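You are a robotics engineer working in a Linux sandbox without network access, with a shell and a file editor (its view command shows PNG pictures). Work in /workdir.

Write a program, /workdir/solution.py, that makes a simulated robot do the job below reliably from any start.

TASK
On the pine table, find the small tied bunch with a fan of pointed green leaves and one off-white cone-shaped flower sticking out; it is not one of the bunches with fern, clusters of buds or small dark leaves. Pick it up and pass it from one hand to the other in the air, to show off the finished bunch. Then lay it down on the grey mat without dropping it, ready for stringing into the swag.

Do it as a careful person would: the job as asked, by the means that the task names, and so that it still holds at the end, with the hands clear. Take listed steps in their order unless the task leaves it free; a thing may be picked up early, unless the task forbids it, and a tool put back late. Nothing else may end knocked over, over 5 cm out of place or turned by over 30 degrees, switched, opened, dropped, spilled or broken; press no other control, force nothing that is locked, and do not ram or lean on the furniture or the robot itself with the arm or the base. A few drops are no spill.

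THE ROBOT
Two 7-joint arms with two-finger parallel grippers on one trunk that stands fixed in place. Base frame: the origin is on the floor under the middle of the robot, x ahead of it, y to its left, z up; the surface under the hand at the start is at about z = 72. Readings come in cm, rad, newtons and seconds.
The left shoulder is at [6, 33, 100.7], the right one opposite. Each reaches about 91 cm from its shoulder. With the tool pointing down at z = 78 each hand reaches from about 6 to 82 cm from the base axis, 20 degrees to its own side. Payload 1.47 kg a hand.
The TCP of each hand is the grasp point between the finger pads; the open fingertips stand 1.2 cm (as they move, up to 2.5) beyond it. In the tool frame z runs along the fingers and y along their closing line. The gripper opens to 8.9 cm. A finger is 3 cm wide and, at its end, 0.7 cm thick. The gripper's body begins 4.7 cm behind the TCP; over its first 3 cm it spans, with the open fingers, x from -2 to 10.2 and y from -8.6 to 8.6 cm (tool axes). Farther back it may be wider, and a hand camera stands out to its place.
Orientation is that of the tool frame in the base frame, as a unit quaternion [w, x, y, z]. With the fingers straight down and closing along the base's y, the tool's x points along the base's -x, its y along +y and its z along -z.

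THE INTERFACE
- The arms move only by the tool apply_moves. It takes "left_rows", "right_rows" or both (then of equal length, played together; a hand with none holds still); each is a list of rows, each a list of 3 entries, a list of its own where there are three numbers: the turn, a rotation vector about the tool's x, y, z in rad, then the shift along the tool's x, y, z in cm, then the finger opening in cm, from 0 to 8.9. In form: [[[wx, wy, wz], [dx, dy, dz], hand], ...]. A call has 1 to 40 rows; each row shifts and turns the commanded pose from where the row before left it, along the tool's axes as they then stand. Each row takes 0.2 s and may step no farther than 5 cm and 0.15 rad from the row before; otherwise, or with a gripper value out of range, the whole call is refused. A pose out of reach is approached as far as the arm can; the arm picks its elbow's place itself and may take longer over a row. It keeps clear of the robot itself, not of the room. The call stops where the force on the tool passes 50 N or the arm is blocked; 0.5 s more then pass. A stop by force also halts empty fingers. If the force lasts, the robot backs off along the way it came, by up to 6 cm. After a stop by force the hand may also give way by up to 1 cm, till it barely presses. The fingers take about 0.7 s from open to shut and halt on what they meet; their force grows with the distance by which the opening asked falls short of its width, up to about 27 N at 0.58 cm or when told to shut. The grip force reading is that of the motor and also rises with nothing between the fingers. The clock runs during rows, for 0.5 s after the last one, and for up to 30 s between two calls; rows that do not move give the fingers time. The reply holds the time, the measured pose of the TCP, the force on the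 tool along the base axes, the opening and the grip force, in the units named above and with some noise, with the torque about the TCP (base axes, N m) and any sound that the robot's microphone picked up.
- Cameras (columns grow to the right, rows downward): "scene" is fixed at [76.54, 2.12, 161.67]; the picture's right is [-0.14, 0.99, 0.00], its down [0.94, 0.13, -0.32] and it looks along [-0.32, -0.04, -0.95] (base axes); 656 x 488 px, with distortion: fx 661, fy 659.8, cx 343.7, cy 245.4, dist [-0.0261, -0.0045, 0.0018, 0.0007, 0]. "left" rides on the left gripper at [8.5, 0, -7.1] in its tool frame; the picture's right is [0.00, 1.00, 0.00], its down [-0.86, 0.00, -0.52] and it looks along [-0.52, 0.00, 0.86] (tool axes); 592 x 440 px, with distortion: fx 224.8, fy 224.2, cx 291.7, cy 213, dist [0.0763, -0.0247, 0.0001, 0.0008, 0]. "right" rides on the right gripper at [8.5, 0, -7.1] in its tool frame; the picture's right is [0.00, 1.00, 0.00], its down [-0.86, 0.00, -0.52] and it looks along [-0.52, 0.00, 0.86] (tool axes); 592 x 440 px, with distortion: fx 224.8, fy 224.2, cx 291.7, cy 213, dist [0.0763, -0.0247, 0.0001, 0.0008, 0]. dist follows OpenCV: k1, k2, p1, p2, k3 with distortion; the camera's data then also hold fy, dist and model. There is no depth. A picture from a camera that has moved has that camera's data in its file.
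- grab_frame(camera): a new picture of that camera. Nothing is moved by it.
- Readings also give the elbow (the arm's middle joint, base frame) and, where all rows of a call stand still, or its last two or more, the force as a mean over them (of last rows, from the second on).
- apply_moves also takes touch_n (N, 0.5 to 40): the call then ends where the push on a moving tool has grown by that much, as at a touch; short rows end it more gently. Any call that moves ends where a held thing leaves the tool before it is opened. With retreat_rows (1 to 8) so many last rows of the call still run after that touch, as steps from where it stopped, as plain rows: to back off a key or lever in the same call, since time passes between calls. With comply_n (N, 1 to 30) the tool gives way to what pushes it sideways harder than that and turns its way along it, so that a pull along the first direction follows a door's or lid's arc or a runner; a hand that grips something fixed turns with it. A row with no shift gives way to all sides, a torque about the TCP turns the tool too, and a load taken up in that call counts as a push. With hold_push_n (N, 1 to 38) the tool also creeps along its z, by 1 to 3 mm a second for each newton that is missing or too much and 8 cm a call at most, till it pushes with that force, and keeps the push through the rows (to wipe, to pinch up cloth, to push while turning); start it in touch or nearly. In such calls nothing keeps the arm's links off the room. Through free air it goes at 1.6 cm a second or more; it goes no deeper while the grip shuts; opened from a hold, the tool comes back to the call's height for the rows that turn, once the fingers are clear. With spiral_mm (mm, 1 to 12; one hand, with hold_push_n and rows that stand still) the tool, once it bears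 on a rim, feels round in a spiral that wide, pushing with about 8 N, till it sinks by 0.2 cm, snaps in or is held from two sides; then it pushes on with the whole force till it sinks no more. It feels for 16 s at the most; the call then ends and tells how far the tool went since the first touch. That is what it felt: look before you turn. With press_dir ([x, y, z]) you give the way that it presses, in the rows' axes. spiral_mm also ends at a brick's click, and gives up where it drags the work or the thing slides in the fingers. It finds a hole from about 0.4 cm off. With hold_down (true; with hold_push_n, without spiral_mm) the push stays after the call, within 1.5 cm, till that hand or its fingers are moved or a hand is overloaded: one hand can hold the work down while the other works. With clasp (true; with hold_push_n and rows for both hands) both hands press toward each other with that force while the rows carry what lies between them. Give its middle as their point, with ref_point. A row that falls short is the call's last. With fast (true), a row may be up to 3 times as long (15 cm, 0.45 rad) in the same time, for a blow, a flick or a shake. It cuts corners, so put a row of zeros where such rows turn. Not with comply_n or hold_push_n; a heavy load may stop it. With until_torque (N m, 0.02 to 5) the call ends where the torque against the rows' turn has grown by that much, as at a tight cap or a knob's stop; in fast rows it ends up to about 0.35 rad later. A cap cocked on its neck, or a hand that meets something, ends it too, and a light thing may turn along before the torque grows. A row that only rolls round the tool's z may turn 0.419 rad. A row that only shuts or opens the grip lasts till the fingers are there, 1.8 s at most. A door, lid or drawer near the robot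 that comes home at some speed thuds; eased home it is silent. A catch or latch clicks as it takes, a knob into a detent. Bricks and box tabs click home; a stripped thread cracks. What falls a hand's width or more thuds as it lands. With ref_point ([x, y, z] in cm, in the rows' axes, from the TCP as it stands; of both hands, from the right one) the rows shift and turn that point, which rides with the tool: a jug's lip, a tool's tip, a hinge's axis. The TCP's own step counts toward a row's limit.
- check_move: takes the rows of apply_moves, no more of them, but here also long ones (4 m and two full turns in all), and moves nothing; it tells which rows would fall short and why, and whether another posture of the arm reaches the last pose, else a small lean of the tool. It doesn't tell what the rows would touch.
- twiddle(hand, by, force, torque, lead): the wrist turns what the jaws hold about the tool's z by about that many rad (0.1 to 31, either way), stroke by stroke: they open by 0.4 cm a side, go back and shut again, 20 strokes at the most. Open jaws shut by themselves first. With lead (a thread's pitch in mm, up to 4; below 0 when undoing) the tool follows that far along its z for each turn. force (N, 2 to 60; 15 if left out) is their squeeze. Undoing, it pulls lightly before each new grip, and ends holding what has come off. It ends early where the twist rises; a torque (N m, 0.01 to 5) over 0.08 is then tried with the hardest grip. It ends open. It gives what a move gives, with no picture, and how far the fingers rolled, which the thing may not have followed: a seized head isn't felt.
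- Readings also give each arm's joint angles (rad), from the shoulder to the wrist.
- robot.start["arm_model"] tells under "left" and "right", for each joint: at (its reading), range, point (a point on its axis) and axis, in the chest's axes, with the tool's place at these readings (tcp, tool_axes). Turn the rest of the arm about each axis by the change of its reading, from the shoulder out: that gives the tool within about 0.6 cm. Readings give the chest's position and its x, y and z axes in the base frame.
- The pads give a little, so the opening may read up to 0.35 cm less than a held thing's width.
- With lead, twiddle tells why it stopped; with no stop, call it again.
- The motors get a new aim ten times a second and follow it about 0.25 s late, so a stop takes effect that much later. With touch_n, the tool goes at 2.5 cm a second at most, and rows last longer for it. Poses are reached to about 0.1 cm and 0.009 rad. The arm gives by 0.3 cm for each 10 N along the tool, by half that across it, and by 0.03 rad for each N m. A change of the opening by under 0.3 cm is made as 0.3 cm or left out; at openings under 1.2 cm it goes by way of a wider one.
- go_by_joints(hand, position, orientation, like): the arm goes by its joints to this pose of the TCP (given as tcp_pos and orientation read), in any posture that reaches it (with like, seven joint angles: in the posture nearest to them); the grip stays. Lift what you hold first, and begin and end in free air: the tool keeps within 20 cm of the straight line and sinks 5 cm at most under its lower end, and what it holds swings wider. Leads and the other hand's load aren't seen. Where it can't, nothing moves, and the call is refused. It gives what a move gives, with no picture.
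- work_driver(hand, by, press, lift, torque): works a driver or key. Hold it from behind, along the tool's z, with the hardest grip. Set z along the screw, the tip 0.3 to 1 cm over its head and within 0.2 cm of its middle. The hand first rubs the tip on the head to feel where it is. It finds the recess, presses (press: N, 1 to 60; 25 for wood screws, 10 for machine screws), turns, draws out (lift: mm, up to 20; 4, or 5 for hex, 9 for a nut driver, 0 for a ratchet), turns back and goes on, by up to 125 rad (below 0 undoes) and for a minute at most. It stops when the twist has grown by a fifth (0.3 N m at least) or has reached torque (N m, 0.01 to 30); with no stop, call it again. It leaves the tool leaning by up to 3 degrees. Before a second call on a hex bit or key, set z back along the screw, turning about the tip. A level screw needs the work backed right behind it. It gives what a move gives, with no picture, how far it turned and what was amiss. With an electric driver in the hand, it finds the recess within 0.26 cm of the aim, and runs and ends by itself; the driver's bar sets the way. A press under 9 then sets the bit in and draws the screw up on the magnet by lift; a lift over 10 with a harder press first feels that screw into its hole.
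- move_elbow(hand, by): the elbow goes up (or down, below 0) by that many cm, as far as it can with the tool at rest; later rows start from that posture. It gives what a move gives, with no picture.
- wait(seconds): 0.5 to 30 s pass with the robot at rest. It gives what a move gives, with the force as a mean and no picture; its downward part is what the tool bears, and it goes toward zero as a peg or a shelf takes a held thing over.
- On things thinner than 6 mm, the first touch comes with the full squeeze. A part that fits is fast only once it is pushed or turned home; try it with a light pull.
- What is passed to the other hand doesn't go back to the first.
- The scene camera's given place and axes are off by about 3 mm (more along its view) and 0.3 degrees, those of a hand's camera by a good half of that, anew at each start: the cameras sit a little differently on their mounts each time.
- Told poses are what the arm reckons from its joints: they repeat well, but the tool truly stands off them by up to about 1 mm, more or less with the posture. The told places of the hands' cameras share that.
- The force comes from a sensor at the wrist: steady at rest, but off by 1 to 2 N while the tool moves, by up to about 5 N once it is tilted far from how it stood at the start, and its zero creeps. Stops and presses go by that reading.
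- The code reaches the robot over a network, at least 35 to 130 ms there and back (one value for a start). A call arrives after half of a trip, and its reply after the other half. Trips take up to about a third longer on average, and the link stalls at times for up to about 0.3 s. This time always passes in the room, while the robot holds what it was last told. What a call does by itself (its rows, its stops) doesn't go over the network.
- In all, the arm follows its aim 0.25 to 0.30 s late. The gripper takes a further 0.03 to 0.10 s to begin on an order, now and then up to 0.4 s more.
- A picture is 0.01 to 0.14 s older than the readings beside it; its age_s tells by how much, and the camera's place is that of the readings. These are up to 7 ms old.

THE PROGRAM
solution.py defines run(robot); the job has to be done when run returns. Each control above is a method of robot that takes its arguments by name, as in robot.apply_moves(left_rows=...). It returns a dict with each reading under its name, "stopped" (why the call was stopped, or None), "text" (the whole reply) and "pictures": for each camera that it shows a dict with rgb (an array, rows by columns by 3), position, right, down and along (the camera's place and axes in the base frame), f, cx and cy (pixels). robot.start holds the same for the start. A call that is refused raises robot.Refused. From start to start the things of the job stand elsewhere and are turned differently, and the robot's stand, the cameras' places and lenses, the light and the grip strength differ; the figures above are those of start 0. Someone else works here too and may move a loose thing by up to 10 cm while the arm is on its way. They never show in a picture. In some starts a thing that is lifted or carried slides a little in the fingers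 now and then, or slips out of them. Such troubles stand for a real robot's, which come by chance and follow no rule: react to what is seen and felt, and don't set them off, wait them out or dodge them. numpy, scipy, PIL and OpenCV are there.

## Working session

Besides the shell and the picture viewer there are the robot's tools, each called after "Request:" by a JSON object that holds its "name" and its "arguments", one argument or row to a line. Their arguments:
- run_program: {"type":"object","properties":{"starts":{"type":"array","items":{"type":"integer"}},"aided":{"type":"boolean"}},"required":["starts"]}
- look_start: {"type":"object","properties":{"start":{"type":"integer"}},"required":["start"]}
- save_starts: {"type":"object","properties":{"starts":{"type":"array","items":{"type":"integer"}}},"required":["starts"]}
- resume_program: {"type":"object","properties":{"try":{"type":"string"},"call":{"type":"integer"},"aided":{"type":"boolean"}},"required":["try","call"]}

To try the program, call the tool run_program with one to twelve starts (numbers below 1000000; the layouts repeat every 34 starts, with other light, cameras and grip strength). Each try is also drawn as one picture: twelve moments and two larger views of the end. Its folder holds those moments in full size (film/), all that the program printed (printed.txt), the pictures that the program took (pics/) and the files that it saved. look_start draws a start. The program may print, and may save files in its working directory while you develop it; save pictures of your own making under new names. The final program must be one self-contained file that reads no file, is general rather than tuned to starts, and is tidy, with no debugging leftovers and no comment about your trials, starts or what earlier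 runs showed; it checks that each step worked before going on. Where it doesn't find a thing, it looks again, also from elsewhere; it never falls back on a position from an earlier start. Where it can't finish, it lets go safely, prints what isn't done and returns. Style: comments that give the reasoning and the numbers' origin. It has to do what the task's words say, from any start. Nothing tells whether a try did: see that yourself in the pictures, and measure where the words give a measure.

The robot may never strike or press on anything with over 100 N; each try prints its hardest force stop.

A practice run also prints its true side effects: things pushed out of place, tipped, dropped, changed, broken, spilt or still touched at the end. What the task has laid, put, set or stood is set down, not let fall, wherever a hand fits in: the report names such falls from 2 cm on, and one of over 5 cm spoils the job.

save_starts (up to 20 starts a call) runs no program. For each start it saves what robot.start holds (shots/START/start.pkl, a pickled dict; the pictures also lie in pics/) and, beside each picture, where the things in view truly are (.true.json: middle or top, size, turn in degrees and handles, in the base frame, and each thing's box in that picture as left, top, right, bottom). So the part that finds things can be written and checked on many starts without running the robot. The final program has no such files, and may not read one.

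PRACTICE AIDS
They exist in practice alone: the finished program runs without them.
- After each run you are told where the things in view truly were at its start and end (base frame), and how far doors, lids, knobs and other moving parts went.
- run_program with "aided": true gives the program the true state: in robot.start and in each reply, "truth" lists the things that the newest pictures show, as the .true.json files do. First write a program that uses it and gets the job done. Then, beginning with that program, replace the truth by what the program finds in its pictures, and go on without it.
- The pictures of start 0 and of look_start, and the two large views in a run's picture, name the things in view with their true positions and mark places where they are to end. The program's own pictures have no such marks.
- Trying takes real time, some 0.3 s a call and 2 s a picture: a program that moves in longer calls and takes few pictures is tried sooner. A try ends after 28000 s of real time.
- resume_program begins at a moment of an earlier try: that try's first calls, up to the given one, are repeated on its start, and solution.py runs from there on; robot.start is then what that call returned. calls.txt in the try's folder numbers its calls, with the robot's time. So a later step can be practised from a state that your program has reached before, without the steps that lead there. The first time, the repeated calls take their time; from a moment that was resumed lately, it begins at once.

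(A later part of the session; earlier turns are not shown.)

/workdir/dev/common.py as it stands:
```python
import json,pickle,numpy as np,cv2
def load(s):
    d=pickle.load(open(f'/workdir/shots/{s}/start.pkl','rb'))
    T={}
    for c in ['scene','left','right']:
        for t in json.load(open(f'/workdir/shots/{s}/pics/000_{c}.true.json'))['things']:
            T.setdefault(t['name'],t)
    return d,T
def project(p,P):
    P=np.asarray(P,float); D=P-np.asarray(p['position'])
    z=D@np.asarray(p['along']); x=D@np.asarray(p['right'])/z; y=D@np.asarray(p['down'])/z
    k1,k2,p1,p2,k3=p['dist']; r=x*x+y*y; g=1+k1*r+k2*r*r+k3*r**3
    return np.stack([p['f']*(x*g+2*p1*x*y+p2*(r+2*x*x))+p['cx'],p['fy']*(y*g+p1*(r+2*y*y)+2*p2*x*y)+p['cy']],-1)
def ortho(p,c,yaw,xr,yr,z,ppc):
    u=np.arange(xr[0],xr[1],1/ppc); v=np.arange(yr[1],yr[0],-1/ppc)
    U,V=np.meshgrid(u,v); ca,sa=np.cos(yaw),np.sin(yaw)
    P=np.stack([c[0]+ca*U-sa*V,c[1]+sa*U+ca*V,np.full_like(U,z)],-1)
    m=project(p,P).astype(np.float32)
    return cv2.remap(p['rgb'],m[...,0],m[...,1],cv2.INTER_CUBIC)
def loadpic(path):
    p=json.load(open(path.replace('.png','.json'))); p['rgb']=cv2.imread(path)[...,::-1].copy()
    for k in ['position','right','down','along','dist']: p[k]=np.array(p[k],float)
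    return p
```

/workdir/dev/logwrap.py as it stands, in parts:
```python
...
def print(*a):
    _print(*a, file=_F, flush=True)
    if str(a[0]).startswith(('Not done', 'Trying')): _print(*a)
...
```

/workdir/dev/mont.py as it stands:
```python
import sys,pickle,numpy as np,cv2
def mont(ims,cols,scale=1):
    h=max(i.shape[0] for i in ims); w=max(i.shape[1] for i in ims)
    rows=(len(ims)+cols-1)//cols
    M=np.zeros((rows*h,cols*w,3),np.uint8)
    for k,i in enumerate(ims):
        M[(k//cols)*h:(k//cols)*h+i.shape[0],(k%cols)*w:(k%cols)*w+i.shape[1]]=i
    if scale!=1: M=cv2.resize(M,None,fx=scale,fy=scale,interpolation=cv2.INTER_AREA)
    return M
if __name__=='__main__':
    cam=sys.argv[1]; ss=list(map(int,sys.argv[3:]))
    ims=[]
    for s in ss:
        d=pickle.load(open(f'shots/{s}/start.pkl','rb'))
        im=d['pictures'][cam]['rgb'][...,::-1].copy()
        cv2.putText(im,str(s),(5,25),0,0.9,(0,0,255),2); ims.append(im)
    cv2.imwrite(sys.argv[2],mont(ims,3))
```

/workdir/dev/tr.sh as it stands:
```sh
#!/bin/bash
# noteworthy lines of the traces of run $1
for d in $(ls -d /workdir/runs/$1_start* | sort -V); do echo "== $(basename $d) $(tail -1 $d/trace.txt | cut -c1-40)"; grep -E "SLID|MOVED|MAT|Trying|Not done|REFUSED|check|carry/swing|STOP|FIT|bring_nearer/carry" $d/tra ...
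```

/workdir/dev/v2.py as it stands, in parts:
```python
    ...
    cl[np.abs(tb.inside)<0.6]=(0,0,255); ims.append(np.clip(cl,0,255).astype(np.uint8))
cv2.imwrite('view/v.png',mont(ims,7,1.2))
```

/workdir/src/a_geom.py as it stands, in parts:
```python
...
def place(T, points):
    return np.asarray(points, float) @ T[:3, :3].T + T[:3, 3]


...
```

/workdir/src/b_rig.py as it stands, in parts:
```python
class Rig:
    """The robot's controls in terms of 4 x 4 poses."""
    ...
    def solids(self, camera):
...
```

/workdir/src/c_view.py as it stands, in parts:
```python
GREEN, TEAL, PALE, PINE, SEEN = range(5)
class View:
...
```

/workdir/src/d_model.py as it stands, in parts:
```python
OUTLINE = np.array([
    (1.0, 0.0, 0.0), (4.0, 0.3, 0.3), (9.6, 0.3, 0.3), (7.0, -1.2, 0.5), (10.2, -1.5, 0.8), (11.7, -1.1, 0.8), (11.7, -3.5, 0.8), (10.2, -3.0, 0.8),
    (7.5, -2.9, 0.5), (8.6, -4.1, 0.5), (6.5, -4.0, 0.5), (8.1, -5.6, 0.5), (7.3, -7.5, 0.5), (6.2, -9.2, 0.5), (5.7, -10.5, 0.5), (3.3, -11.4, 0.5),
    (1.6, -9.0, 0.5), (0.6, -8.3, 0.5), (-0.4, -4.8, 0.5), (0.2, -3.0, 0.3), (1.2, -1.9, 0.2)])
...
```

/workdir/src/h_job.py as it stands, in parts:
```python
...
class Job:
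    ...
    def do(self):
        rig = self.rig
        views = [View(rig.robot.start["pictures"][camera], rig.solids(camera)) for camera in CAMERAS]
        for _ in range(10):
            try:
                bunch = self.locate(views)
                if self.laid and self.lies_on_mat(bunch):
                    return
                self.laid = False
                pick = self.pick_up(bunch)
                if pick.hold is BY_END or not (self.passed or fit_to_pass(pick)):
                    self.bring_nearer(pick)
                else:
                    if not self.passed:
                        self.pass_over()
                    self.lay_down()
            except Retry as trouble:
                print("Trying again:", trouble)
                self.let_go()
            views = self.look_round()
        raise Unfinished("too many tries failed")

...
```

Request:
{"name": "run_program", "arguments": {
  "starts": [1,2,4,5,7,8,10,11],
  "aided": true
}}

```text
start 1: the program ran to its end; ended at 70 s after 50 calls; force stops 0; side effects: none; picture: runs/009_start1/film.png
truly, at the start (base frame, cm): white hop bunch middle [46.9, -3.3, 72.5], turned 123.0 degrees; silicone glue mat middle [61.6, 19.1, 72.6], turned 135.0 degrees; short piece of twine middle [58.3, -7.3, 72.1]; willow leaf spray of the white hop bunch middle [48.9, 2.3, 73.0], turned to 0.1 degrees (shut 0.0, open 30.0); main spray of the white hop bunch middle [49.4, 1.7, 72.4], turned to 0.4 degrees (shut 0.0, open 30.0); white hop spray of the white hop bunch middle [43.6, 5.1, 73.2], turned to -1.1 degrees (shut 0.0, open 30.0); dark eucalyptus bunch middle [73.9, 25.0, 73.4], turned 135.0 degrees; dark eucalyptus spray of the dark eucalyptus bunch middle [77.2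, 28.1, 73.6], turned to -2.0 degrees (shut 0.0, open 30.0); main spray of the dark eucalyptus bunch middle [79.3, 30.5, 72.9], turned to -0.0 degrees (shut 0.0, open 30.0); short fern sprig middle [74.3, -3.5, 72.2], turned 135.0 degrees; bead fern bunch middle [85.2, 16.3, 72.6], turned 135.0 degrees; white bud spray of the bead fern bunch middle [88.5, 21.0, 73.9], turned to -4.5 degrees (shut 0.0, open 30.0)
truly, at the end (base frame, cm): white hop bunch middle [61.9, 23.6, 73.4], turned -84.0 degrees; silicone glue mat middle [61.6, 19.1, 72.6], turned 135.0 degrees; main spray of the white hop bunch middle [57.4, 20.3, 73.1], turned to 0.4 degrees (shut 0.0, open 30.0); willow leaf spray of the white hop bunch middle [57.5, 19.5, 73.6], turned to -0.2 degrees (shut 0.0, open 30.0)
truly, parts that move: willow leaf spray of the white hop bunch turns from 0 (shut) to 30 (open) degrees: 0.1 at the start, -2.3 to 0.1 on the way, -0.2 at the end; main spray of the white hop bunch turns from 0 (shut) to 30 (open) degrees: 0.4 at the start, -1.3 to 0.4 on the way, 0.4 at the end; white hop spray of the white hop bunch turns from 0 (shut) to 30 (open) degrees: -1.1 at the start, -2.6 to 2.1 on the way, -0.8 at the end; dark eucalyptus spray of the dark eucalyptus bunch turns from 0 (shut) to 30 (open) degrees: -2 at the start, -2 to -2 on the way, -2 at the end; main spray of the dark eucalyptus bunch turns from 0 (shut) to 30 (open) degrees: -0 at the start, -0.1 to -0 on the way, -0 at the end; white bud spray of the bead fern bunch turns from 0 (shut) to 30 (open) degrees: -4.5 at the start, -4.5 to -4.5 on the way, -4.5 at the end; bead fern spray of the bead fern bunch turns from 0 (shut) to 30 (open) degrees: -3.1 at the start, -3.1 to -3.1 on the way, -3.1 at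 the end; main spray of the bead fern bunch turns from 0 (shut) to 30 (open) degrees: 1.1 at the start, 1.1 to 1.1 on the way, 1.1 at the end

start 2: the program ran to its end; ended at 69 s after 50 calls; force stops 0; side effects: none; picture: runs/009_start2/film.png
truly, at the start (base frame, cm): white hop bunch middle [63.3, -22.3, 72.5], turned -174.0 degrees; silicone glue mat middle [58.0, 15.6, 72.6], turned 135.0 degrees; white hop spray of the white hop bunch middle [54.3, -21.2, 73.1], turned to -1.4 degrees (shut 0.0, open 30.0); willow leaf spray of the white hop bunch middle [59.3, -17.9, 73.1], turned to 0.4 degrees (shut 0.0, open 30.0); main spray of the white hop bunch middle [60.0, -17.7, 72.5], turned to 0.6 degrees (shut 0.0, open 30.0); short piece of twine middle [54.7, -10.8, 72.1]; dark eucalyptus bunch middle [70.3, 21.4, 73.4], turned 135.0 degrees; dark eucalyptus spray of the dark eucalyptus bunch middle [73.7, 24.5, 73.6], turned to -2.0 degrees (shut 0.0, open 30.0); main spray of the dark eucalyptus bunch middle [75.8, 27.0, 72.9], turned to -0.0 degrees (shut 0.0, open 30.0); short fern sprig middle [70.7, -7.1, 72.2], turned 135.0 degrees; bead fern bunch middle [81.7, 12.7, 72.6], turned 135.0 degrees; white bud spray of the bead fern bunch middle [85.0, 17.5, 73.9], turned to -4.5 degrees (shut 0.0, open 30.0); bead fern spray of the bead fern bunch middle [87.4, 15.9, 73.1], turned to -3.1 degrees (shut 0.0, open 30.0); twine offcut middle [81.6, -10.2, 72.1]
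truly, at the end (base frame, cm): white hop bunch middle [58.5, 19.5, 73.4], turned -84.0 degrees; silicone glue mat middle [58.1, 15.5, 72.6], turned 135.0 degrees; main spray of the white hop bunch middle [53.9, 16.3, 73.1], turned to 0.5 degrees (shut 0.0, open 30.0); willow leaf spray of the white hop bunch middle [54.1, 15.5, 73.6], turned to -0.2 degrees (shut 0.0, open 30.0)
truly, parts that move: white hop spray of the white hop bunch turns from 0 (shut) to 30 (open) degrees: -1.4 at the start, -2.5 to 2 on the way, -0.8 at the end; willow leaf spray of the white hop bunch turns from 0 (shut) to 30 (open) degrees: 0.4 at the start, -2.3 to 0.4 on the way, -0.2 at the end; main spray of the white hop bunch turns from 0 (shut) to 30 (open) degrees: 0.6 at the start, -1.3 to 0.6 on the way, 0.5 at the end; dark eucalyptus spray of the dark eucalyptus bunch turns from 0 (shut) to 30 (open) degrees: -2 at the start, -2 to -2 on the way, -2 at the end; main spray of the dark eucalyptus bunch turns from 0 (shut) to 30 (open) degrees: -0 at the start, -0 to -0 on the way, -0 at the end; white bud spray of the bead fern bunch turns from 0 (shut) to 30 (open) degrees: -4.5 at the start, -4.5 to -4.5 on the way, -4.5 at the end; bead fern spray of the bead fern bunch turns from 0 (shut) to 30 (open) degrees: -3.1 at the start, -3.1 to -3.1 on the way, -3.1 at the end; nippers handle turns from 0 (shut) to 10 (open) degrees: -0 at the start, -0 to -0 on the way, -0 at the end

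start 4: the program ran to its end; ended at 436 s after 304 calls; force stops 0; side effects: none; picture: runs/009_start4/film.png
truly, at the start (base frame, cm): white hop bunch middle [70.6, -24.6, 72.5], turned -93.0 degrees; silicone glue mat middle [58.0, 22.6, 72.6], turned 135.0 degrees; short piece of twine middle [54.7, -3.7, 72.1]; dark eucalyptus bunch middle [70.3, 28.5, 73.4], turned 135.0 degrees; willow leaf spray of the white hop bunch middle [65.6, -27.9, 72.9], turned to -0.6 degrees (shut 0.0, open 30.0); dark eucalyptus spray of the dark eucalyptus bunch middle [73.7, 31.6, 73.6], turned to -2.0 degrees (shut 0.0, open 30.0); main spray of the white hop bunch middle [65.6, -27.1, 72.5], turned to 1.4 degrees (shut 0.0, open 30.0); short fern sprig middle [70.7, 0.0, 72.2], turned 135.0 degrees; white hop spray of the white hop bunch middle [68.1, -33.3, 73.0], turned to -1.0 degrees (shut 0.0, open 30.0); main spray of the dark eucalyptus bunch middle [75.8, 34.0, 72.9], turned to -0.0 degrees (shut 0.0, open 30.0); bead fern bunch middle [81.7, 19.8, 72.6], turned 135.0 degrees; white bud spray of the bead fern bunch middle [85.0, 24.6, 73.9], turned to -4.5 degrees (shut 0.0, open 30.0); bead fern spray of the bead fern bunch middle [87.4, 23.0, 73.1], turned to -3.1 degrees (shut 0.0, open 30.0); twine offcut middle [81.6, -3.1, 72.1]; main spray of the bead fern bunch middle [89.5, 24.1, 72.6], turned to 1.1 degrees (shut 0.0, open 30.0)
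truly, at the end (base frame, cm): white hop bunch middle [66.3, 10.0, 72.5], turned -80.0 degrees; silicone glue mat middle [58.0, 22.6, 72.6], turned 135.0 degrees; white hop spray of the white hop bunch middle [66.0, 0.9, 73.2], turned to -0.4 degrees (shut 0.0, open 30.0); short fern sprig middle [71.2, 0.1, 72.2], turned 137.0 degrees; willow leaf spray of the white hop bunch middle [62.2, 5.7, 73.0], turned to -0.6 degrees (shut 0.0, open 30.0); main spray of the white hop bunch middle [62.0, 6.4, 72.5], turned to 0.7 degrees (shut 0.0, open 30.0); short piece of twine middle [54.7, -3.7, 72.1]; twine offcut middle [81.6, -3.1, 72.1]; dark eucalyptus bunch middle [70.3, 28.5, 73.4], turned 135.0 degrees; dark eucalyptus spray of the dark eucalyptus bunch middle [73.7, 31.6, 73.6], turned to -2.0 degrees (shut 0.0, open 30.0); bead fern bunch middle [81.7, 19.8, 72.6], turned 135.0 degrees; white bud spray of the bead fern bunch middle [85.0, 24.6, 73.9], turned to -4.5 degrees (shut 0.0, open 30.0); main spray of the dark eucalyptus bunch middle [75.8, 34.0, 72.9], turned to -0.0 degrees (shut 0.0, open 30.0); bead fern spray of the bead fern bunch middle [87.4, 23.0, 73.1], turned to -3.1 degrees (shut 0.0, open 30.0); main spray of the bead fern bunch middle [89.5, 24.1, 72.6], turned to 1.1 degrees (shut 0.0, open 30.0); snowberry bunch middle [97.4, -5.8, 73.0], turned 135.0 degrees
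truly, parts that move: willow leaf spray of the white hop bunch turns from 0 (shut) to 30 (open) degrees: -0.6 at the start, -2.2 to 0.2 on the way, -0.6 at the end; dark eucalyptus spray of the dark eucalyptus bunch turns from 0 (shut) to 30 (open) degrees: -2 at the start, -2 to -2 on the way, -2 at the end; main spray of the white hop bunch turns from 0 (shut) to 30 (open) degrees: 1.4 at the start, -1.3 to 1.8 on the way, 0.7 at the end; white hop spray of the white hop bunch turns from 0 (shut) to 30 (open) degrees: -1 at the start, -1 to 2 on the way, -0.4 at the end; main spray of the dark eucalyptus bunch turns from 0 (shut) to 30 (open) degrees: -0 at the start, -0 to -0 on the way, -0 at the end; white bud spray of the bead fern bunch turns from 0 (shut) to 30 (open) degrees: -4.5 at the start, -4.5 to -4.5 on the way, -4.5 at the end; bead fern spray of the bead fern bunch turns from 0 (shut) to 30 (open) degrees: -3.1 at the start, -3.1 to -3.1 on the way, -3.1 at the end; main spray of the bead fern bunch turns from 0 (shut) to 30 (open) degrees: 1.1 at the start, 1.1 to 1.1 on the way, 1.1 at the end
Trying again: the left hand didn't get where it was sent
Trying again: the left hand didn't get where it was sent
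Trying again: the left hand didn't get where it was sent
Trying again: the left hand didn't get where it was sent
Trying again: the left hand didn't get where it was sent
Trying again: the left hand didn't get where it was sent
Trying again: the left hand didn't get where it was sent
Trying again: the left hand didn't get where it was sent
Trying again: the left hand didn't get where it was sent
Trying again: the left hand didn't get where it was sent
Not done: too many tries failed

start 5: the program crashed; ended at 0 s after 0 calls; force stops 0; side effects: none; picture: runs/009_start5/film.png
truly, at the start (base frame, cm): white hop bunch middle [71.3, -22.8, 72.5], turned -23.0 degrees; silicone glue mat middle [58.0, 8.5, 72.6], turned 135.0 degrees; dark eucalyptus bunch middle [70.3, 14.4, 73.4], turned 135.0 degrees; dark eucalyptus spray of the dark eucalyptus bunch middle [73.7, 17.5, 73.6], turned to -2.0 degrees (shut 0.0, open 30.0); short piece of twine middle [54.7, -17.9, 72.1]; main spray of the dark eucalyptus bunch middle [75.8, 19.9, 72.9], turned to -0.0 degrees (shut 0.0, open 30.0); bead fern bunch middle [81.7, 5.7, 72.6], turned 135.0 degrees; white bud spray of the bead fern bunch middle [85.0, 10.4, 73.9], turned to -4.5 degrees (shut 0.0, open 30.0); short fern sprig middle [70.7, -14.2, 72.2], turned 135.0 degrees; bead fern spray of the bead fern bunch middle [87.4, 8.8, 73.1], turned to -3.1 degrees (shut 0.0, open 30.0)
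truly, at the end (base frame, cm): white hop bunch middle [71.3, -22.8, 72.5], turned -23.0 degrees; silicone glue mat middle [58.0, 8.5, 72.6], turned 135.0 degrees; dark eucalyptus bunch middle [70.3, 14.4, 73.4], turned 135.0 degrees; dark eucalyptus spray of the dark eucalyptus bunch middle [73.7, 17.5, 73.6], turned to -2.0 degrees (shut 0.0, open 30.0); short piece of twine middle [54.7, -17.9, 72.1]; main spray of the dark eucalyptus bunch middle [75.8, 19.9, 72.9], turned to -0.0 degrees (shut 0.0, open 30.0); bead fern bunch middle [81.7, 5.7, 72.6], turned 135.0 degrees; white bud spray of the bead fern bunch middle [85.0, 10.4, 73.9], turned to -4.5 degrees (shut 0.0, open 30.0); short fern sprig middle [70.7, -14.2, 72.2], turned 135.0 degrees; bead fern spray of the bead fern bunch middle [87.4, 8.8, 73.1], turned to -3.1 degrees (shut 0.0, open 30.0)
truly, parts that move: dark eucalyptus spray of the dark eucalyptus bunch turns from 0 (shut) to 30 (open) degrees: -2 at the start, -2 to -2 on the way, -2 at the end; main spray of the dark eucalyptus bunch turns from 0 (shut) to 30 (open) degrees: -0 at the start, -0 to -0 on the way, -0 at the end; white bud spray of the bead fern bunch turns from 0 (shut) to 30 (open) degrees: -4.5 at the start, -4.5 to -4.5 on the way, -4.5 at the end; bead fern spray of the bead fern bunch turns from 0 (shut) to 30 (open) degrees: -3.1 at the start, -3.1 to -3.1 on the way, -3.1 at the end
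Traceback (most recent call last):
  File "solution.py", line 883, in run
    try: _run0(_Spy(robot))
         ~~~~~^^^^^^^^^^^^^
  File "solution.py", line 814, in run
    job.do()
    ~~~~~~^^
  File "solution.py", line 552, in do
    bunch = self.locate(views)
  File "solution.py", line 589, in locate
    bunch = find_bunch(views, self.table, mat)
  File "solution.py", line 380, in find_bunch
    def find_bunch(views, table, mat): return _true()
                                              ~~~~~^^
  File "solution.py", line 838, in _true
    T = np.eye(4); T[:3, :3] = Rotation.align_vectors(W, A)[0].as_matrix(); T[:3, 3] = _T['white hop bunch']['centre']
                               ~~~~~~~~~~~~~~~~~~~~~~^^^^^^
  File "scipy/spatial/transform/_rotation.pyx", line 3510, in scipy.spatial.transform._rotation.Rotation.align_vectors
ValueError: Expected input `a` to have shape (3,) or (N, 3), got (0,)

start 7: the program ran to its end; ended at 76 s after 113 calls; force stops 0; side effects: none; picture: runs/009_start7/film.png
truly, at the start (base frame, cm): white hop bunch middle [24.5, -48.9, 72.5], turned 115.0 degrees; silicone glue mat middle [52.1, -20.0, 72.6], turned 90.0 degrees; dark eucalyptus bunch middle [64.9, -24.6, 73.4], turned 90.0 degrees; dark eucalyptus spray of the dark eucalyptus bunch middle [69.5, -24.7, 73.6], turned to -2.0 degrees (shut 0.0, open 30.0); green florist wire middle [23.8, -98.0, 72.1]; wire nippers middle [38.8, -75.0, 72.5], turned 63.0 degrees; main spray of the dark eucalyptus bunch middle [72.7, -24.5, 72.9], turned to -0.0 degrees (shut 0.0, open 30.0); twine tie middle [29.1, -98.4, 72.1]; nippers handle middle [40.9, -77.0, 72.6], turned to -0.0 degrees (shut 0.0, open 10.0); short piece of twine middle [31.1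, -36.3, 72.1]; willow leaf spray of the white hop bunch middle [27.3, -43.6, 73.0], turned to 0.0 degrees (shut 0.0, open 30.0); main spray of the white hop bunch middle [27.7, -44.3, 72.4], turned to 0.7 degrees (shut 0.0, open 30.0); white hop spray of the white hop bunch middle [22.4, -40.1, 73.1], turned to -1.3 degrees (shut 0.0, open 30.0)
truly, at the end (base frame, cm): white hop bunch middle [24.5, -48.9, 72.5], turned 115.0 degrees; silicone glue mat middle [52.1, -20.0, 72.6], turned 90.0 degrees; white hop spray of the white hop bunch middle [22.4, -40.1, 73.1], turned to -1.3 degrees (shut 0.0, open 30.0); short piece of twine middle [31.1, -36.3, 72.1]; willow leaf spray of the white hop bunch middle [27.3, -43.6, 73.0], turned to 0.0 degrees (shut 0.0, open 30.0); main spray of the white hop bunch middle [27.7, -44.3, 72.4], turned to 0.7 degrees (shut 0.0, open 30.0); short fern sprig middle [45.0, -45.0, 72.2], turned 90.0 degrees; twine offcut middle [50.5, -54.9, 72.1]
truly, parts that move: dark eucalyptus spray of the dark eucalyptus bunch turns from 0 (shut) to 30 (open) degrees: -2 at the start, -2 to -2 on the way, -2 at the end; main spray of the dark eucalyptus bunch turns from 0 (shut) to 30 (open) degrees: -0 at the start, -0 to -0 on the way, -0 at the end; nippers handle turns from 0 (shut) to 10 (open) degrees: -0 at the start, -0 to -0 on the way, -0 at the end; willow leaf spray of the white hop bunch turns from 0 (shut) to 30 (open) degrees: 0 at the start, 0 to 0 on the way, 0 at the end; main spray of the white hop bunch turns from 0 (shut) to 30 (open) degrees: 0.7 at the start, 0.7 to 0.7 on the way, 0.7 at the end; white hop spray of the white hop bunch turns from 0 (shut) to 30 (open) degrees: -1.3 at the start, -1.3 to -1.3 on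 the way, -1.3 at the end
Trying again: the left hand didn't get where it was sent
Trying again: the left hand didn't get where it was sent
Trying again: the left hand didn't get where it was sent
Trying again: the left hand didn't get where it was sent
Trying again: the left hand didn't get where it was sent
Trying again: the left hand didn't get where it was sent
Trying again: the left hand didn't get where it was sent
Trying again: the left hand didn't get where it was sent
Trying again: the left hand didn't get where it was sent
Trying again: the left hand didn't get where it was sent
Not done: too many tries failed

start 8: the program ran to its end; ended at 412 s after 295 calls; force stops 0; side effects: none; picture: runs/009_start8/film.png
truly, at the start (base frame, cm): white hop bunch middle [76.3, -9.4, 72.5], turned 50.0 degrees; silicone glue mat middle [54.5, 26.2, 72.6], turned 135.0 degrees; dark eucalyptus bunch middle [66.8, 32.0, 73.4], turned 135.0 degrees; dark eucalyptus spray of the dark eucalyptus bunch middle [70.1, 35.2, 73.6], turned to -2.0 degrees (shut 0.0, open 30.0); main spray of the dark eucalyptus bunch middle [72.3, 37.6, 72.9], turned to -0.0 degrees (shut 0.0, open 30.0); willow leaf spray of the white hop bunch middle [82.2, -9.7, 73.0], turned to 0.1 degrees (shut 0.0, open 30.0); main spray of the white hop bunch middle [81.8, -10.3, 72.4], turned to 0.4 degrees (shut 0.0, open 30.0); short fern sprig middle [67.2, 3.5, 72.2], turned 135.0 degrees; short piece of twine middle [51.2, -0.2, 72.1]; wire nippers middle [84.0, -22.1, 72.5], turned 108.0 degrees; twine offcut middle [78.1, 0.4, 72.1]; white hop spray of the white hop bunch middle [83.5, -3.8, 73.2], turned to -1.1 degrees (shut 0.0, open 30.0); white bud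 spray of the bead fern bunch middle [81.5, 28.1, 73.9], turned to -4.5 degrees (shut 0.0, open 30.0); bead fern bunch middle [78.2, 23.3, 72.6], turned 135.0 degrees; nippers handle middle [86.9, -22.0, 72.6], turned to -0.0 degrees (shut 0.0, open 10.0); bead fern spray of the bead fern bunch middle [83.9, 26.5, 73.1], turned to -3.1 degrees (shut 0.0, open 30.0)
truly, at the end (base frame, cm): white hop bunch middle [66.3, 5.9, 72.9], turned -80.0 degrees; silicone glue mat middle [54.5, 26.2, 72.6], turned 135.0 degrees; white hop spray of the white hop bunch middle [65.9, -3.2, 73.3], turned to -2.3 degrees (shut 0.0, open 30.0); willow leaf spray of the white hop bunch middle [62.2, 1.6, 73.2], turned to -0.9 degrees (shut 0.0, open 30.0); main spray of the white hop bunch middle [62.1, 2.2, 72.8], turned to 1.8 degrees (shut 0.0, open 30.0); short fern sprig middle [66.8, 3.3, 72.2], turned 139.0 degrees; twine offcut middle [78.1, 0.4, 72.1]; short piece of twine middle [51.2, -0.2, 72.1]; wire nippers middle [84.0, -22.1, 72.5], turned 108.0 degrees; nippers handle middle [86.9, -22.0, 72.6], turned to -0.0 degrees (shut 0.0, open 10.0); bead fern bunch middle [78.2, 23.3, 72.6], turned 135.0 degrees; white bud spray of the bead fern bunch middle [81.5, 28.1, 73.9], turned to -4.5 degrees (shut 0.0, open 30.0); bead fern spray of the bead fern bunch middle [83.9, 26.5, 73.1], turned to -3.1 degrees (shut 0.0, open 30.0); snowberry bunch middle [93.8, -2.3, 73.0], turned 135.0 degrees; dark eucalyptus bunch middle [66.8, 32.0, 73.4], turned 135.0 degrees; dark eucalyptus spray of the dark eucalyptus bunch middle [70.1, 35.2, 73.6], turned to -2.0 degrees (shut 0.0, open 30.0)
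truly, parts that move: dark eucalyptus spray of the dark eucalyptus bunch turns from 0 (shut) to 30 (open) degrees: -2 at the start, -2 to -2 on the way, -2 at the end; main spray of the dark eucalyptus bunch turns from 0 (shut) to 30 (open) degrees: -0 at the start, -0 to -0 on the way, -0 at the end; willow leaf spray of the white hop bunch turns from 0 (shut) to 30 (open) degrees: 0.1 at the start, -2.3 to 0.5 on the way, -0.9 at the end; main spray of the white hop bunch turns from 0 (shut) to 30 (open) degrees: 0.4 at the start, -1.3 to 4.6 on the way, 1.8 at the end; white hop spray of the white hop bunch turns from 0 (shut) to 30 (open) degrees: -1.1 at the start, -4.2 to 2 on the way, -2.3 at the end; white bud spray of the bead fern bunch turns from 0 (shut) to 30 (open) degrees: -4.5 at the start, -4.5 to -4.5 on the way, -4.5 at the end; nippers handle turns from 0 (shut) to 10 (open) degrees: -0 at the start, -0 to -0 on the way, -0 at the end; bead fern spray of the bead fern bunch turns from 0 (shut) to 30 (open) degrees: -3.1 at the start, -3.1 to -3.1 on the way, -3.1 at the end
Trying again: the left hand didn't get where it was sent
Trying again: the left hand didn't get where it was sent
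Trying again: the left hand didn't get where it was sent
Trying again: the left hand didn't get where it was sent
Trying again: the left hand didn't get where it was sent
Trying again: the left hand didn't get where it was sent
Trying again: the left hand didn't get where it was sent
Trying again: the left hand didn't get where it was sent
Trying again: the left hand didn't get where it was sent
Not done: too many tries failed

start 10: the program crashed; ended at 0 s after 0 calls; force stops 0; side effects: none; picture: runs/009_start10/film.png
truly, at the start (base frame, cm): white hop bunch middle [72.0, -17.4, 72.5], turned 42.0 degrees; silicone glue mat middle [61.6, 19.1, 72.6], turned 135.0 degrees; dark eucalyptus bunch middle [73.9, 25.0, 73.4], turned 135.0 degrees; dark eucalyptus spray of the dark eucalyptus bunch middle [77.2, 28.1, 73.6], turned to -2.0 degrees (shut 0.0, open 30.0); main spray of the dark eucalyptus bunch middle [79.3, 30.5, 72.9], turned to -0.0 degrees (shut 0.0, open 30.0); short piece of twine middle [58.3, -7.3, 72.1]; bead fern bunch middle [85.2, 16.3, 72.6], turned 135.0 degrees; short fern sprig middle [74.3, -3.5, 72.2], turned 135.0 degrees; white bud spray of the bead fern bunch middle [88.5, 21.0, 73.9], turned to -4.5 degrees (shut 0.0, open 30.0)
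truly, at the end (base frame, cm): white hop bunch middle [72.0, -17.4, 72.5], turned 42.0 degrees; silicone glue mat middle [61.6, 19.1, 72.6], turned 135.0 degrees; dark eucalyptus bunch middle [73.9, 25.0, 73.4], turned 135.0 degrees; dark eucalyptus spray of the dark eucalyptus bunch middle [77.2, 28.1, 73.6], turned to -2.0 degrees (shut 0.0, open 30.0); main spray of the dark eucalyptus bunch middle [79.3, 30.5, 72.9], turned to -0.0 degrees (shut 0.0, open 30.0); short piece of twine middle [58.3, -7.3, 72.1]; bead fern bunch middle [85.2, 16.3, 72.6], turned 135.0 degrees; short fern sprig middle [74.3, -3.5, 72.2], turned 135.0 degrees; white bud spray of the bead fern bunch middle [88.5, 21.0, 73.9], turned to -4.5 degrees (shut 0.0, open 30.0)
truly, parts that move: dark eucalyptus spray of the dark eucalyptus bunch turns from 0 (shut) to 30 (open) degrees: -2 at the start, -2 to -2 on the way, -2 at the end; main spray of the dark eucalyptus bunch turns from 0 (shut) to 30 (open) degrees: -0 at the start, -0 to -0 on the way, -0 at the end; white bud spray of the bead fern bunch turns from 0 (shut) to 30 (open) degrees: -4.5 at the start, -4.5 to -4.5 on the way, -4.5 at the end
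Traceback (most recent call last):
  File "solution.py", line 883, in run
    try: _run0(_Spy(robot))
         ~~~~~^^^^^^^^^^^^^
  File "solution.py", line 814, in run
    job.do()
    ~~~~~~^^
  File "solution.py", line 552, in do
    bunch = self.locate(views)
  File "solution.py", line 589, in locate
    bunch = find_bunch(views, self.table, mat)
  File "solution.py", line 380, in find_bunch
    def find_bunch(views, table, mat): return _true()
                                              ~~~~~^^
  File "solution.py", line 838, in _true
    T = np.eye(4); T[:3, :3] = Rotation.align_vectors(W, A)[0].as_matrix(); T[:3, 3] = _T['white hop bunch']['centre']
                               ~~~~~~~~~~~~~~~~~~~~~~^^^^^^
  File "scipy/spatial/transform/_rotation.pyx", line 3510, in scipy.spatial.transform._rotation.Rotation.align_vectors
ValueError: Expected input `a` to have shape (3,) or (N, 3), got (0,)

start 11: the program ran to its end; ended at 63 s after 50 calls; force stops 0; side effects: none; picture: runs/009_start11/film.png
truly, at the start (base frame, cm): white hop bunch middle [29.7, -47.1, 72.5], turned -28.0 degrees; silicone glue mat middle [52.0, -20.0, 72.6], turned 90.0 degrees; dark eucalyptus bunch middle [64.9, -24.6, 73.4], turned 90.0 degrees; dark eucalyptus spray of the dark eucalyptus bunch middle [69.4, -24.7, 73.6], turned to -2.0 degrees (shut 0.0, open 30.0); main spray of the dark eucalyptus bunch middle [72.7, -24.5, 72.9], turned to -0.0 degrees (shut 0.0, open 30.0); green florist wire middle [23.7, -98.0, 72.1]; willow leaf spray of the white hop bunch middle [30.6, -53.0, 73.0], turned to 0.1 degrees (shut 0.0, open 30.0); main spray of the white hop bunch middle [29.9, -52.7, 72.4], turned to 0.4 degrees (shut 0.0, open 30.0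); wire nippers middle [38.8, -75.0, 72.5], turned 63.0 degrees; twine tie middle [29.0, -98.4, 72.1]; nippers handle middle [40.9, -77.0, 72.6], turned to -0.0 degrees (shut 0.0, open 10.0); white hop spray of the white hop bunch middle [36.6, -53.0, 73.2], turned to -1.1 degrees (shut 0.0, open 30.0); white heather sprig middle [37.5, -96.3, 72.3], turned 90.0 degrees; white bud spray of the bead fern bunch middle [72.5, -37.7, 73.9], turned to -4.5 degrees (shut 0.0, open 30.0); bead fern bunch middle [66.8, -38.8, 72.6], turned 90.0 degrees
truly, at the end (base frame, cm): white hop bunch middle [50.4, -15.9, 73.2], turned -40.0 degrees; silicone glue mat middle [52.0, -20.0, 72.6], turned 90.0 degrees; wire nippers middle [38.8, -75.0, 72.5], turned 63.0 degrees; nippers handle middle [40.9, -77.0, 72.6], turned to -0.0 degrees (shut 0.0, open 10.0); twine offcut middle [50.5, -54.9, 72.1]; short fern sprig middle [45.0, -45.0, 72.2], turned 90.0 degrees; short piece of twine middle [31.1, -36.3, 72.1]; leaf rosette of the leaf rosette bunch middle [52.9, -82.8, 74.9], turned to -1.0 degrees (shut 0.0, open 30.0); snowberry bunch middle [59.7, -67.9, 73.0], turned 90.0 degrees; white bud spray of the snowberry bunch middle [62.1, -70.8, 73.9], turned to 0.5 degrees (shut 0.0, open 30.0); second white bud spray of the snowberry bunch middle [63.6, -68.6, 74.3], turned to -3.8 degrees (shut 0.0, open 30.0); leaf rosette bunch middle [50.2, -81.1, 73.1], turned 90.0 degrees
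truly, parts that move: dark eucalyptus spray of the dark eucalyptus bunch turns from 0 (shut) to 30 (open) degrees: -2 at the start, -2 to -2 on the way, -2 at the end; main spray of the dark eucalyptus bunch turns from 0 (shut) to 30 (open) degrees: -0 at the start, -0 to -0 on the way, -0 at the end; willow leaf spray of the white hop bunch turns from 0 (shut) to 30 (open) degrees: 0.1 at the start, -2.3 to 0.1 on the way, -0.1 at the end; main spray of the white hop bunch turns from 0 (shut) to 30 (open) degrees: 0.4 at the start, -1.3 to 0.4 on the way, 0.4 at the end; nippers handle turns from 0 (shut) to 10 (open) degrees: -0 at the start, -0 to -0 on the way, -0 at the end; white hop spray of the white hop bunch turns from 0 (shut) to 30 (open) degrees: -1.1 at the start, -2.5 to 2 on the way, -0.9 at the end; white bud spray of the bead fern bunch turns from 0 (shut) to 30 (open) degrees: -4.5 at the start, -4.5 to -4.5 on the way, -4.5 at the end; second white bud spray of the snowberry bunch turns from 0 (shut) to 30 (open) degrees: -3.8 at the start, -3.8 to -3.8 on the way, -3.8 at the end
```

```bash
cd /workdir; dev/tr.sh 009
```

```text
== 009_start1 Done: the bunch was passed from hand to 
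== 009_start2 Done: the bunch was passed from hand to 
== 009_start4 Not done: too many tries failed
Trying again: the left hand didn't get where it was sent
Trying again: the left hand didn't get where it was sent
Trying again: the left hand didn't get where it was sent
Trying again: the left hand didn't get where it was sent
Trying again: the left hand didn't get where it was sent
Trying again: the left hand didn't get where it was sent
Trying again: the left hand didn't get where it was sent
Trying again: the left hand didn't get where it was sent
Trying again: the left hand didn't get where it was sent
Trying again: the left hand didn't get where it was sent
Not done: too many tries failed
== 009_start5 
== 009_start7 Not done: too many tries failed
   REFUSED go_by_joints it found no way there; nothing moved
   REFUSED go_by_joints it found no way there; nothing moved
Trying again: the left hand didn't get where it was sent
   REFUSED go_by_joints it found no way there; nothing moved
   REFUSED go_by_joints it found no way there; nothing moved
Trying again: the left hand didn't get where it was sent
   REFUSED go_by_joints it found no way there; nothing moved
   REFUSED go_by_joints it found no way there; nothing moved
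Trying again: the left hand didn't get where it was sent
   REFUSED go_by_joints it found no way there; nothing moved
   REFUSED go_by_joints it found no way there; nothing moved
Trying again: the left hand didn't get where it was sent
   REFUSED go_by_joints it found no way there; nothing moved
   REFUSED go_by_joints it found no way there; nothing moved
Trying again: the left hand didn't get where it was sent
   REFUSED go_by_joints it found no way there; nothing moved
   REFUSED go_by_joints it found no way there; nothing moved
Trying again: the left hand didn't get where it was sent
   REFUSED go_by_joints it found no way there; nothing moved
   REFUSED go_by_joints it found no way there; nothing moved
Trying again: the left hand didn't get where it was sent
   REFUSED go_by_joints it found no way there; nothing moved
   REFUSED go_by_joints it found no way there; nothing moved
Trying again: the left hand didn't get where it was sent
   REFUSED go_by_joints it found no way there; nothing moved
   REFUSED go_by_joints it found no way there; nothing moved
Trying again: the left hand didn't get where it was sent
   REFUSED go_by_joints it found no way there; nothing moved
   REFUSED go_by_joints it found no way there; nothing moved
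Trying again: the left hand didn't get where it was sent
Not done: too many tries failed
== 009_start8 Not done: too many tries failed
 12  22.9 r bring_nearer/carry                 [66.87 -7.98 79.55] op 8.87/2.72
Trying again: the left hand didn't get where it was sent
 41  67.8 r let_go/set_down/move               [66.14 -7.03 75.58] op 8.87/2.59 SLID d[ 0.   -0.    0.01] rpy[ 1.  4. -0.]
 43  70.2 r let_go/set_down/move               [66.17 -7.01 75.3 ] op 8.87/2.59 SLID d[ 0.1  -0.01 -0.02] rpy[ 0.  2. -1.]
Trying again: the left hand didn't get where it was sent
Trying again: the left hand didn't get where it was sent
101 150.8 r let_go/set_down/move               [66.17 -6.89 75.38] op 8.87/2.59 SLID d[ 0.12 -0.06  0.05] rpy[ 1.  4. -0.]
103 153.1 r let_go/set_down/move               [66.16 -6.94 75.33] op 8.87/2.59 SLID d[-0.01  0.    0.  ] rpy[ 1.  3. -1.]
Trying again: the left hand didn't get where it was sent
131 192.2 r let_go/set_down/move               [66.17 -6.86 74.94] op 8.87/2.59 SLID d[-0.02  0.01 -0.02] rpy[0. 2. 0.]
Trying again: the left hand didn't get where it was sent
161 233.1 r let_go/set_down/move               [66.09 -6.86 74.95] op 8.87/2.59 SLID d[ 0.01  0.01 -0.02] rpy[0. 2. 0.]
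Trying again: the left hand didn't get where it was sent
191 274.5 r let_go/set_down/move               [66.16 -6.81 74.94] op 8.87/2.59 SLID d[ 0.    0.02 -0.02] rpy[ 0.  2. -0.]
193 276.8 r let_go/set_down/move               [66.15 -6.83 74.96] op 8.87/2.59 SLID d[-0.03 -0.06  0.07] rpy[1. 2. 0.]
Trying again: the left hand didn't get where it was sent
Trying again: the left hand didn't get where it was sent
251 356.9 r let_go/set_down/move               [66.06 -6.81 74.93] op 8.87/2.59 SLID d[ 0.01  0.02 -0.01] rpy[ 0.  2. -1.]
253 359.2 r let_go/set_down/move               [66.02 -6.86 74.96] op 8.87/2.59 SLID d[ 0.11  0.06 -0.02] rpy[ 0.  2. -0.]
Trying again: the left hand didn't get where it was sent
281 397.8 r let_go/set_down/move               [66.2  -6.94 74.96] op 8.87/2.59 SLID d[-0.02  0.04  0.12] rpy[0. 2. 1.]
283 400.1 r let_go/set_down/move               [66.22 -6.92 74.94] op 8.87/2.59 SLID d[-0.03 -0.11  0.14] rpy[0. 3. 0.]
Not done: too many tries failed
== 009_start10 
== 009_start11 Done: the bunch was passed from hand to 
```

```bash
cd /workdir; cat > dev/data.py <<'E'
import sys,glob,pickle,time,re; sys.path.insert(0,'/workdir/dev')
import os
for f in sorted(glob.glob('/workdir/src/[a-g]_*.py')): exec(open(f).read())
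from mont import mont
from common import load
np.set_printoptions(precision=2,suppress=True,linewidth=200)
class _R: pass
def entries(pattern):
    for d in sorted(glob.glob('/workdir/runs/'+pattern)):
        if not os.path.exists(d+'/log.pkl'): continue
        L=pickle.load(open(d+'/log.pkl','rb')); r=_R(); r.start=L['start']; rig=Rig(r)
        for e in L['log']:
            e['dir']=d; e['rig']=rig; yield e
def view(e):
    rig=e['rig']; rig.readings.update(e['readings']); p=dict(e['pic'])
    p['rgb']=cv2.imread('%s/pics/%03d_%s.png'%(e['dir'],e['n'],e['cam']))[...,::-1].copy()
    return View(p,rig.solids(e['cam']))
def tool(e,h):
    e['rig'].readings.update(e['readings']); return e['rig'].tool(h)
def masked(v):
    im=v.rgb[...,::-1].copy(); m=v.layers[SEEN]==0; im[m]=im[m]*0.7+np.array([60,0,60]); return im
E
cat > dev/v3.py <<'E'
exec(open('/workdir/dev/data.py').read())
ims=[]
for e in entries(sys.argv[1]):
    if 'do' in e['who'] or e['who'].startswith('look_round'): continue
    v=view(e); im=masked(v); B=e['true']
    cv2.polylines(im,[v.project(place(B,OUTLINE)).astype(np.int32)],True,(0,0,255),1); cv2.putText(im,'%d %s %s'%(e['n'],e['cam'],e['who'][:25]),(5,20),0,0.6,(255,0,0),2); ims.append(im)
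cv2.imwrite('view/v.png',mont(ims[:12],3))
E
python dev/v3.py 009_start2
```

```text
[ WARN:0@0.266] global loadsave.cpp:275 findDecoder imread_('/workdir/runs/009_start2/pics/004_right.png'): can't open/read file: check file path/integrity
Traceback (most recent call last):
  File "/workdir/dev/v3.py", line 5, in <module>
    v=view(e); im=masked(v); B=e['true']
  File "<string>", line 16, in view
TypeError: 'NoneType' object is not subscriptable
```

View /workdir/view/v.png

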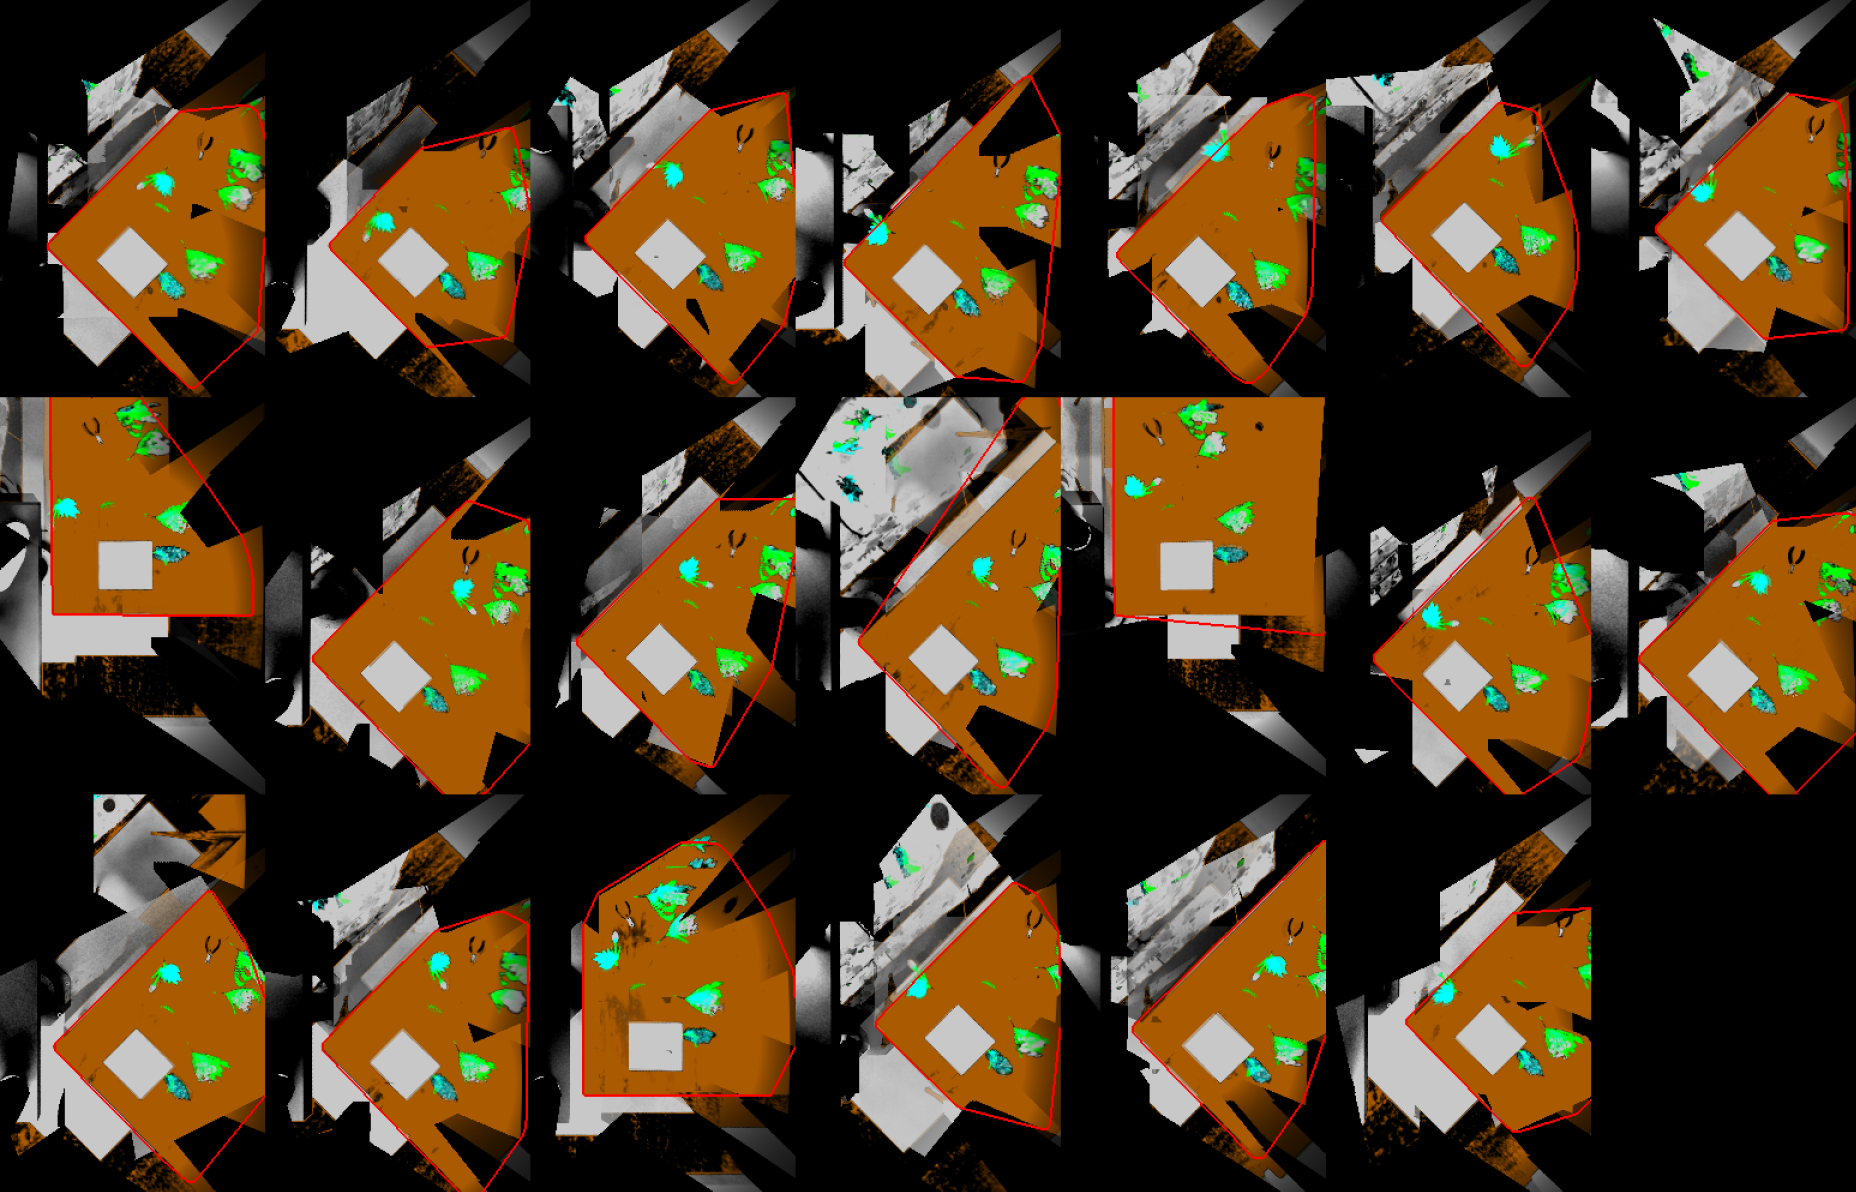

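```bash
cd /workdir; ls runs/009_start2 runs/009_start2/pics | tr '\n' ' '; head -8 runs/009_start2/calls.txt | cut -c1-100; python -c "
import pickle
print([(e['n'],e['cam']) for e in pickle.load(open('runs/009_start2/log.pkl','rb'))['log']])"
```

```text
runs/009_start2: calls.txt film film.png log.pkl pics printed.txt solution.py trace.txt  runs/009_start2/pics: 000_left.json 000_left.png 000_right.json 000_right.png 000_scene.json 000_scene.png 005_right.json 005_right.png 007_right.json 007_right.png 021_left.json 021_left.png 023_left.json 023_left.png 025_left.json 025_left.png 037_scene.json 037_scene.png 038_left.json 038_left.png 039_right.json 039_right.png 042_scene.json 042_scene.png 043_left.json 043_left.png 044_right.json 044_right.png 058_scene.json 058_scene.png 059_left.json 059_left.png 060_right.json 060_right.png 1 6.1 s go_by_joints
2 7.1 s apply_moves
3 9.3 s go_by_joints
4 9.4 s grab_frame
5 11.0 s apply_moves
6 11.1 s grab_frame
7 12.8 s apply_moves
8 15.6 s apply_moves
[(4, 'right'), (6, 'right'), (16, 'left'), (18, 'left'), (20, 'left'), (29, 'scene'), (30, 'left'), (31, 'right'), (34, 'scene'), (35, 'left'), (36, 'right'), (48, 'scene'), (49, 'left'), (50, 'right')]
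```

```bash
cd /workdir; python - <<'E'
s=open('dev/data.py').read()
s=s.replace("""        for e in L['log']:
            e['dir']=d;""","""        fs=[f for f in sorted(glob.glob(d+'/pics/*.png')) if not f.split('/')[-1].startswith('000')]
        for e,f in zip(L['log'],fs):
            assert f.endswith(e['cam']+'.png'); e['file']=f
            e['dir']=d;""").replace("'%s/pics/%03d_%s.png'%(e['dir'],e['n'],e['cam'])","e['file']")
open('dev/data.py','w').write(s)
E
python dev/v3.py 009_start2 && cp view/v.png view/v3.png
```

```text
(no output)
```

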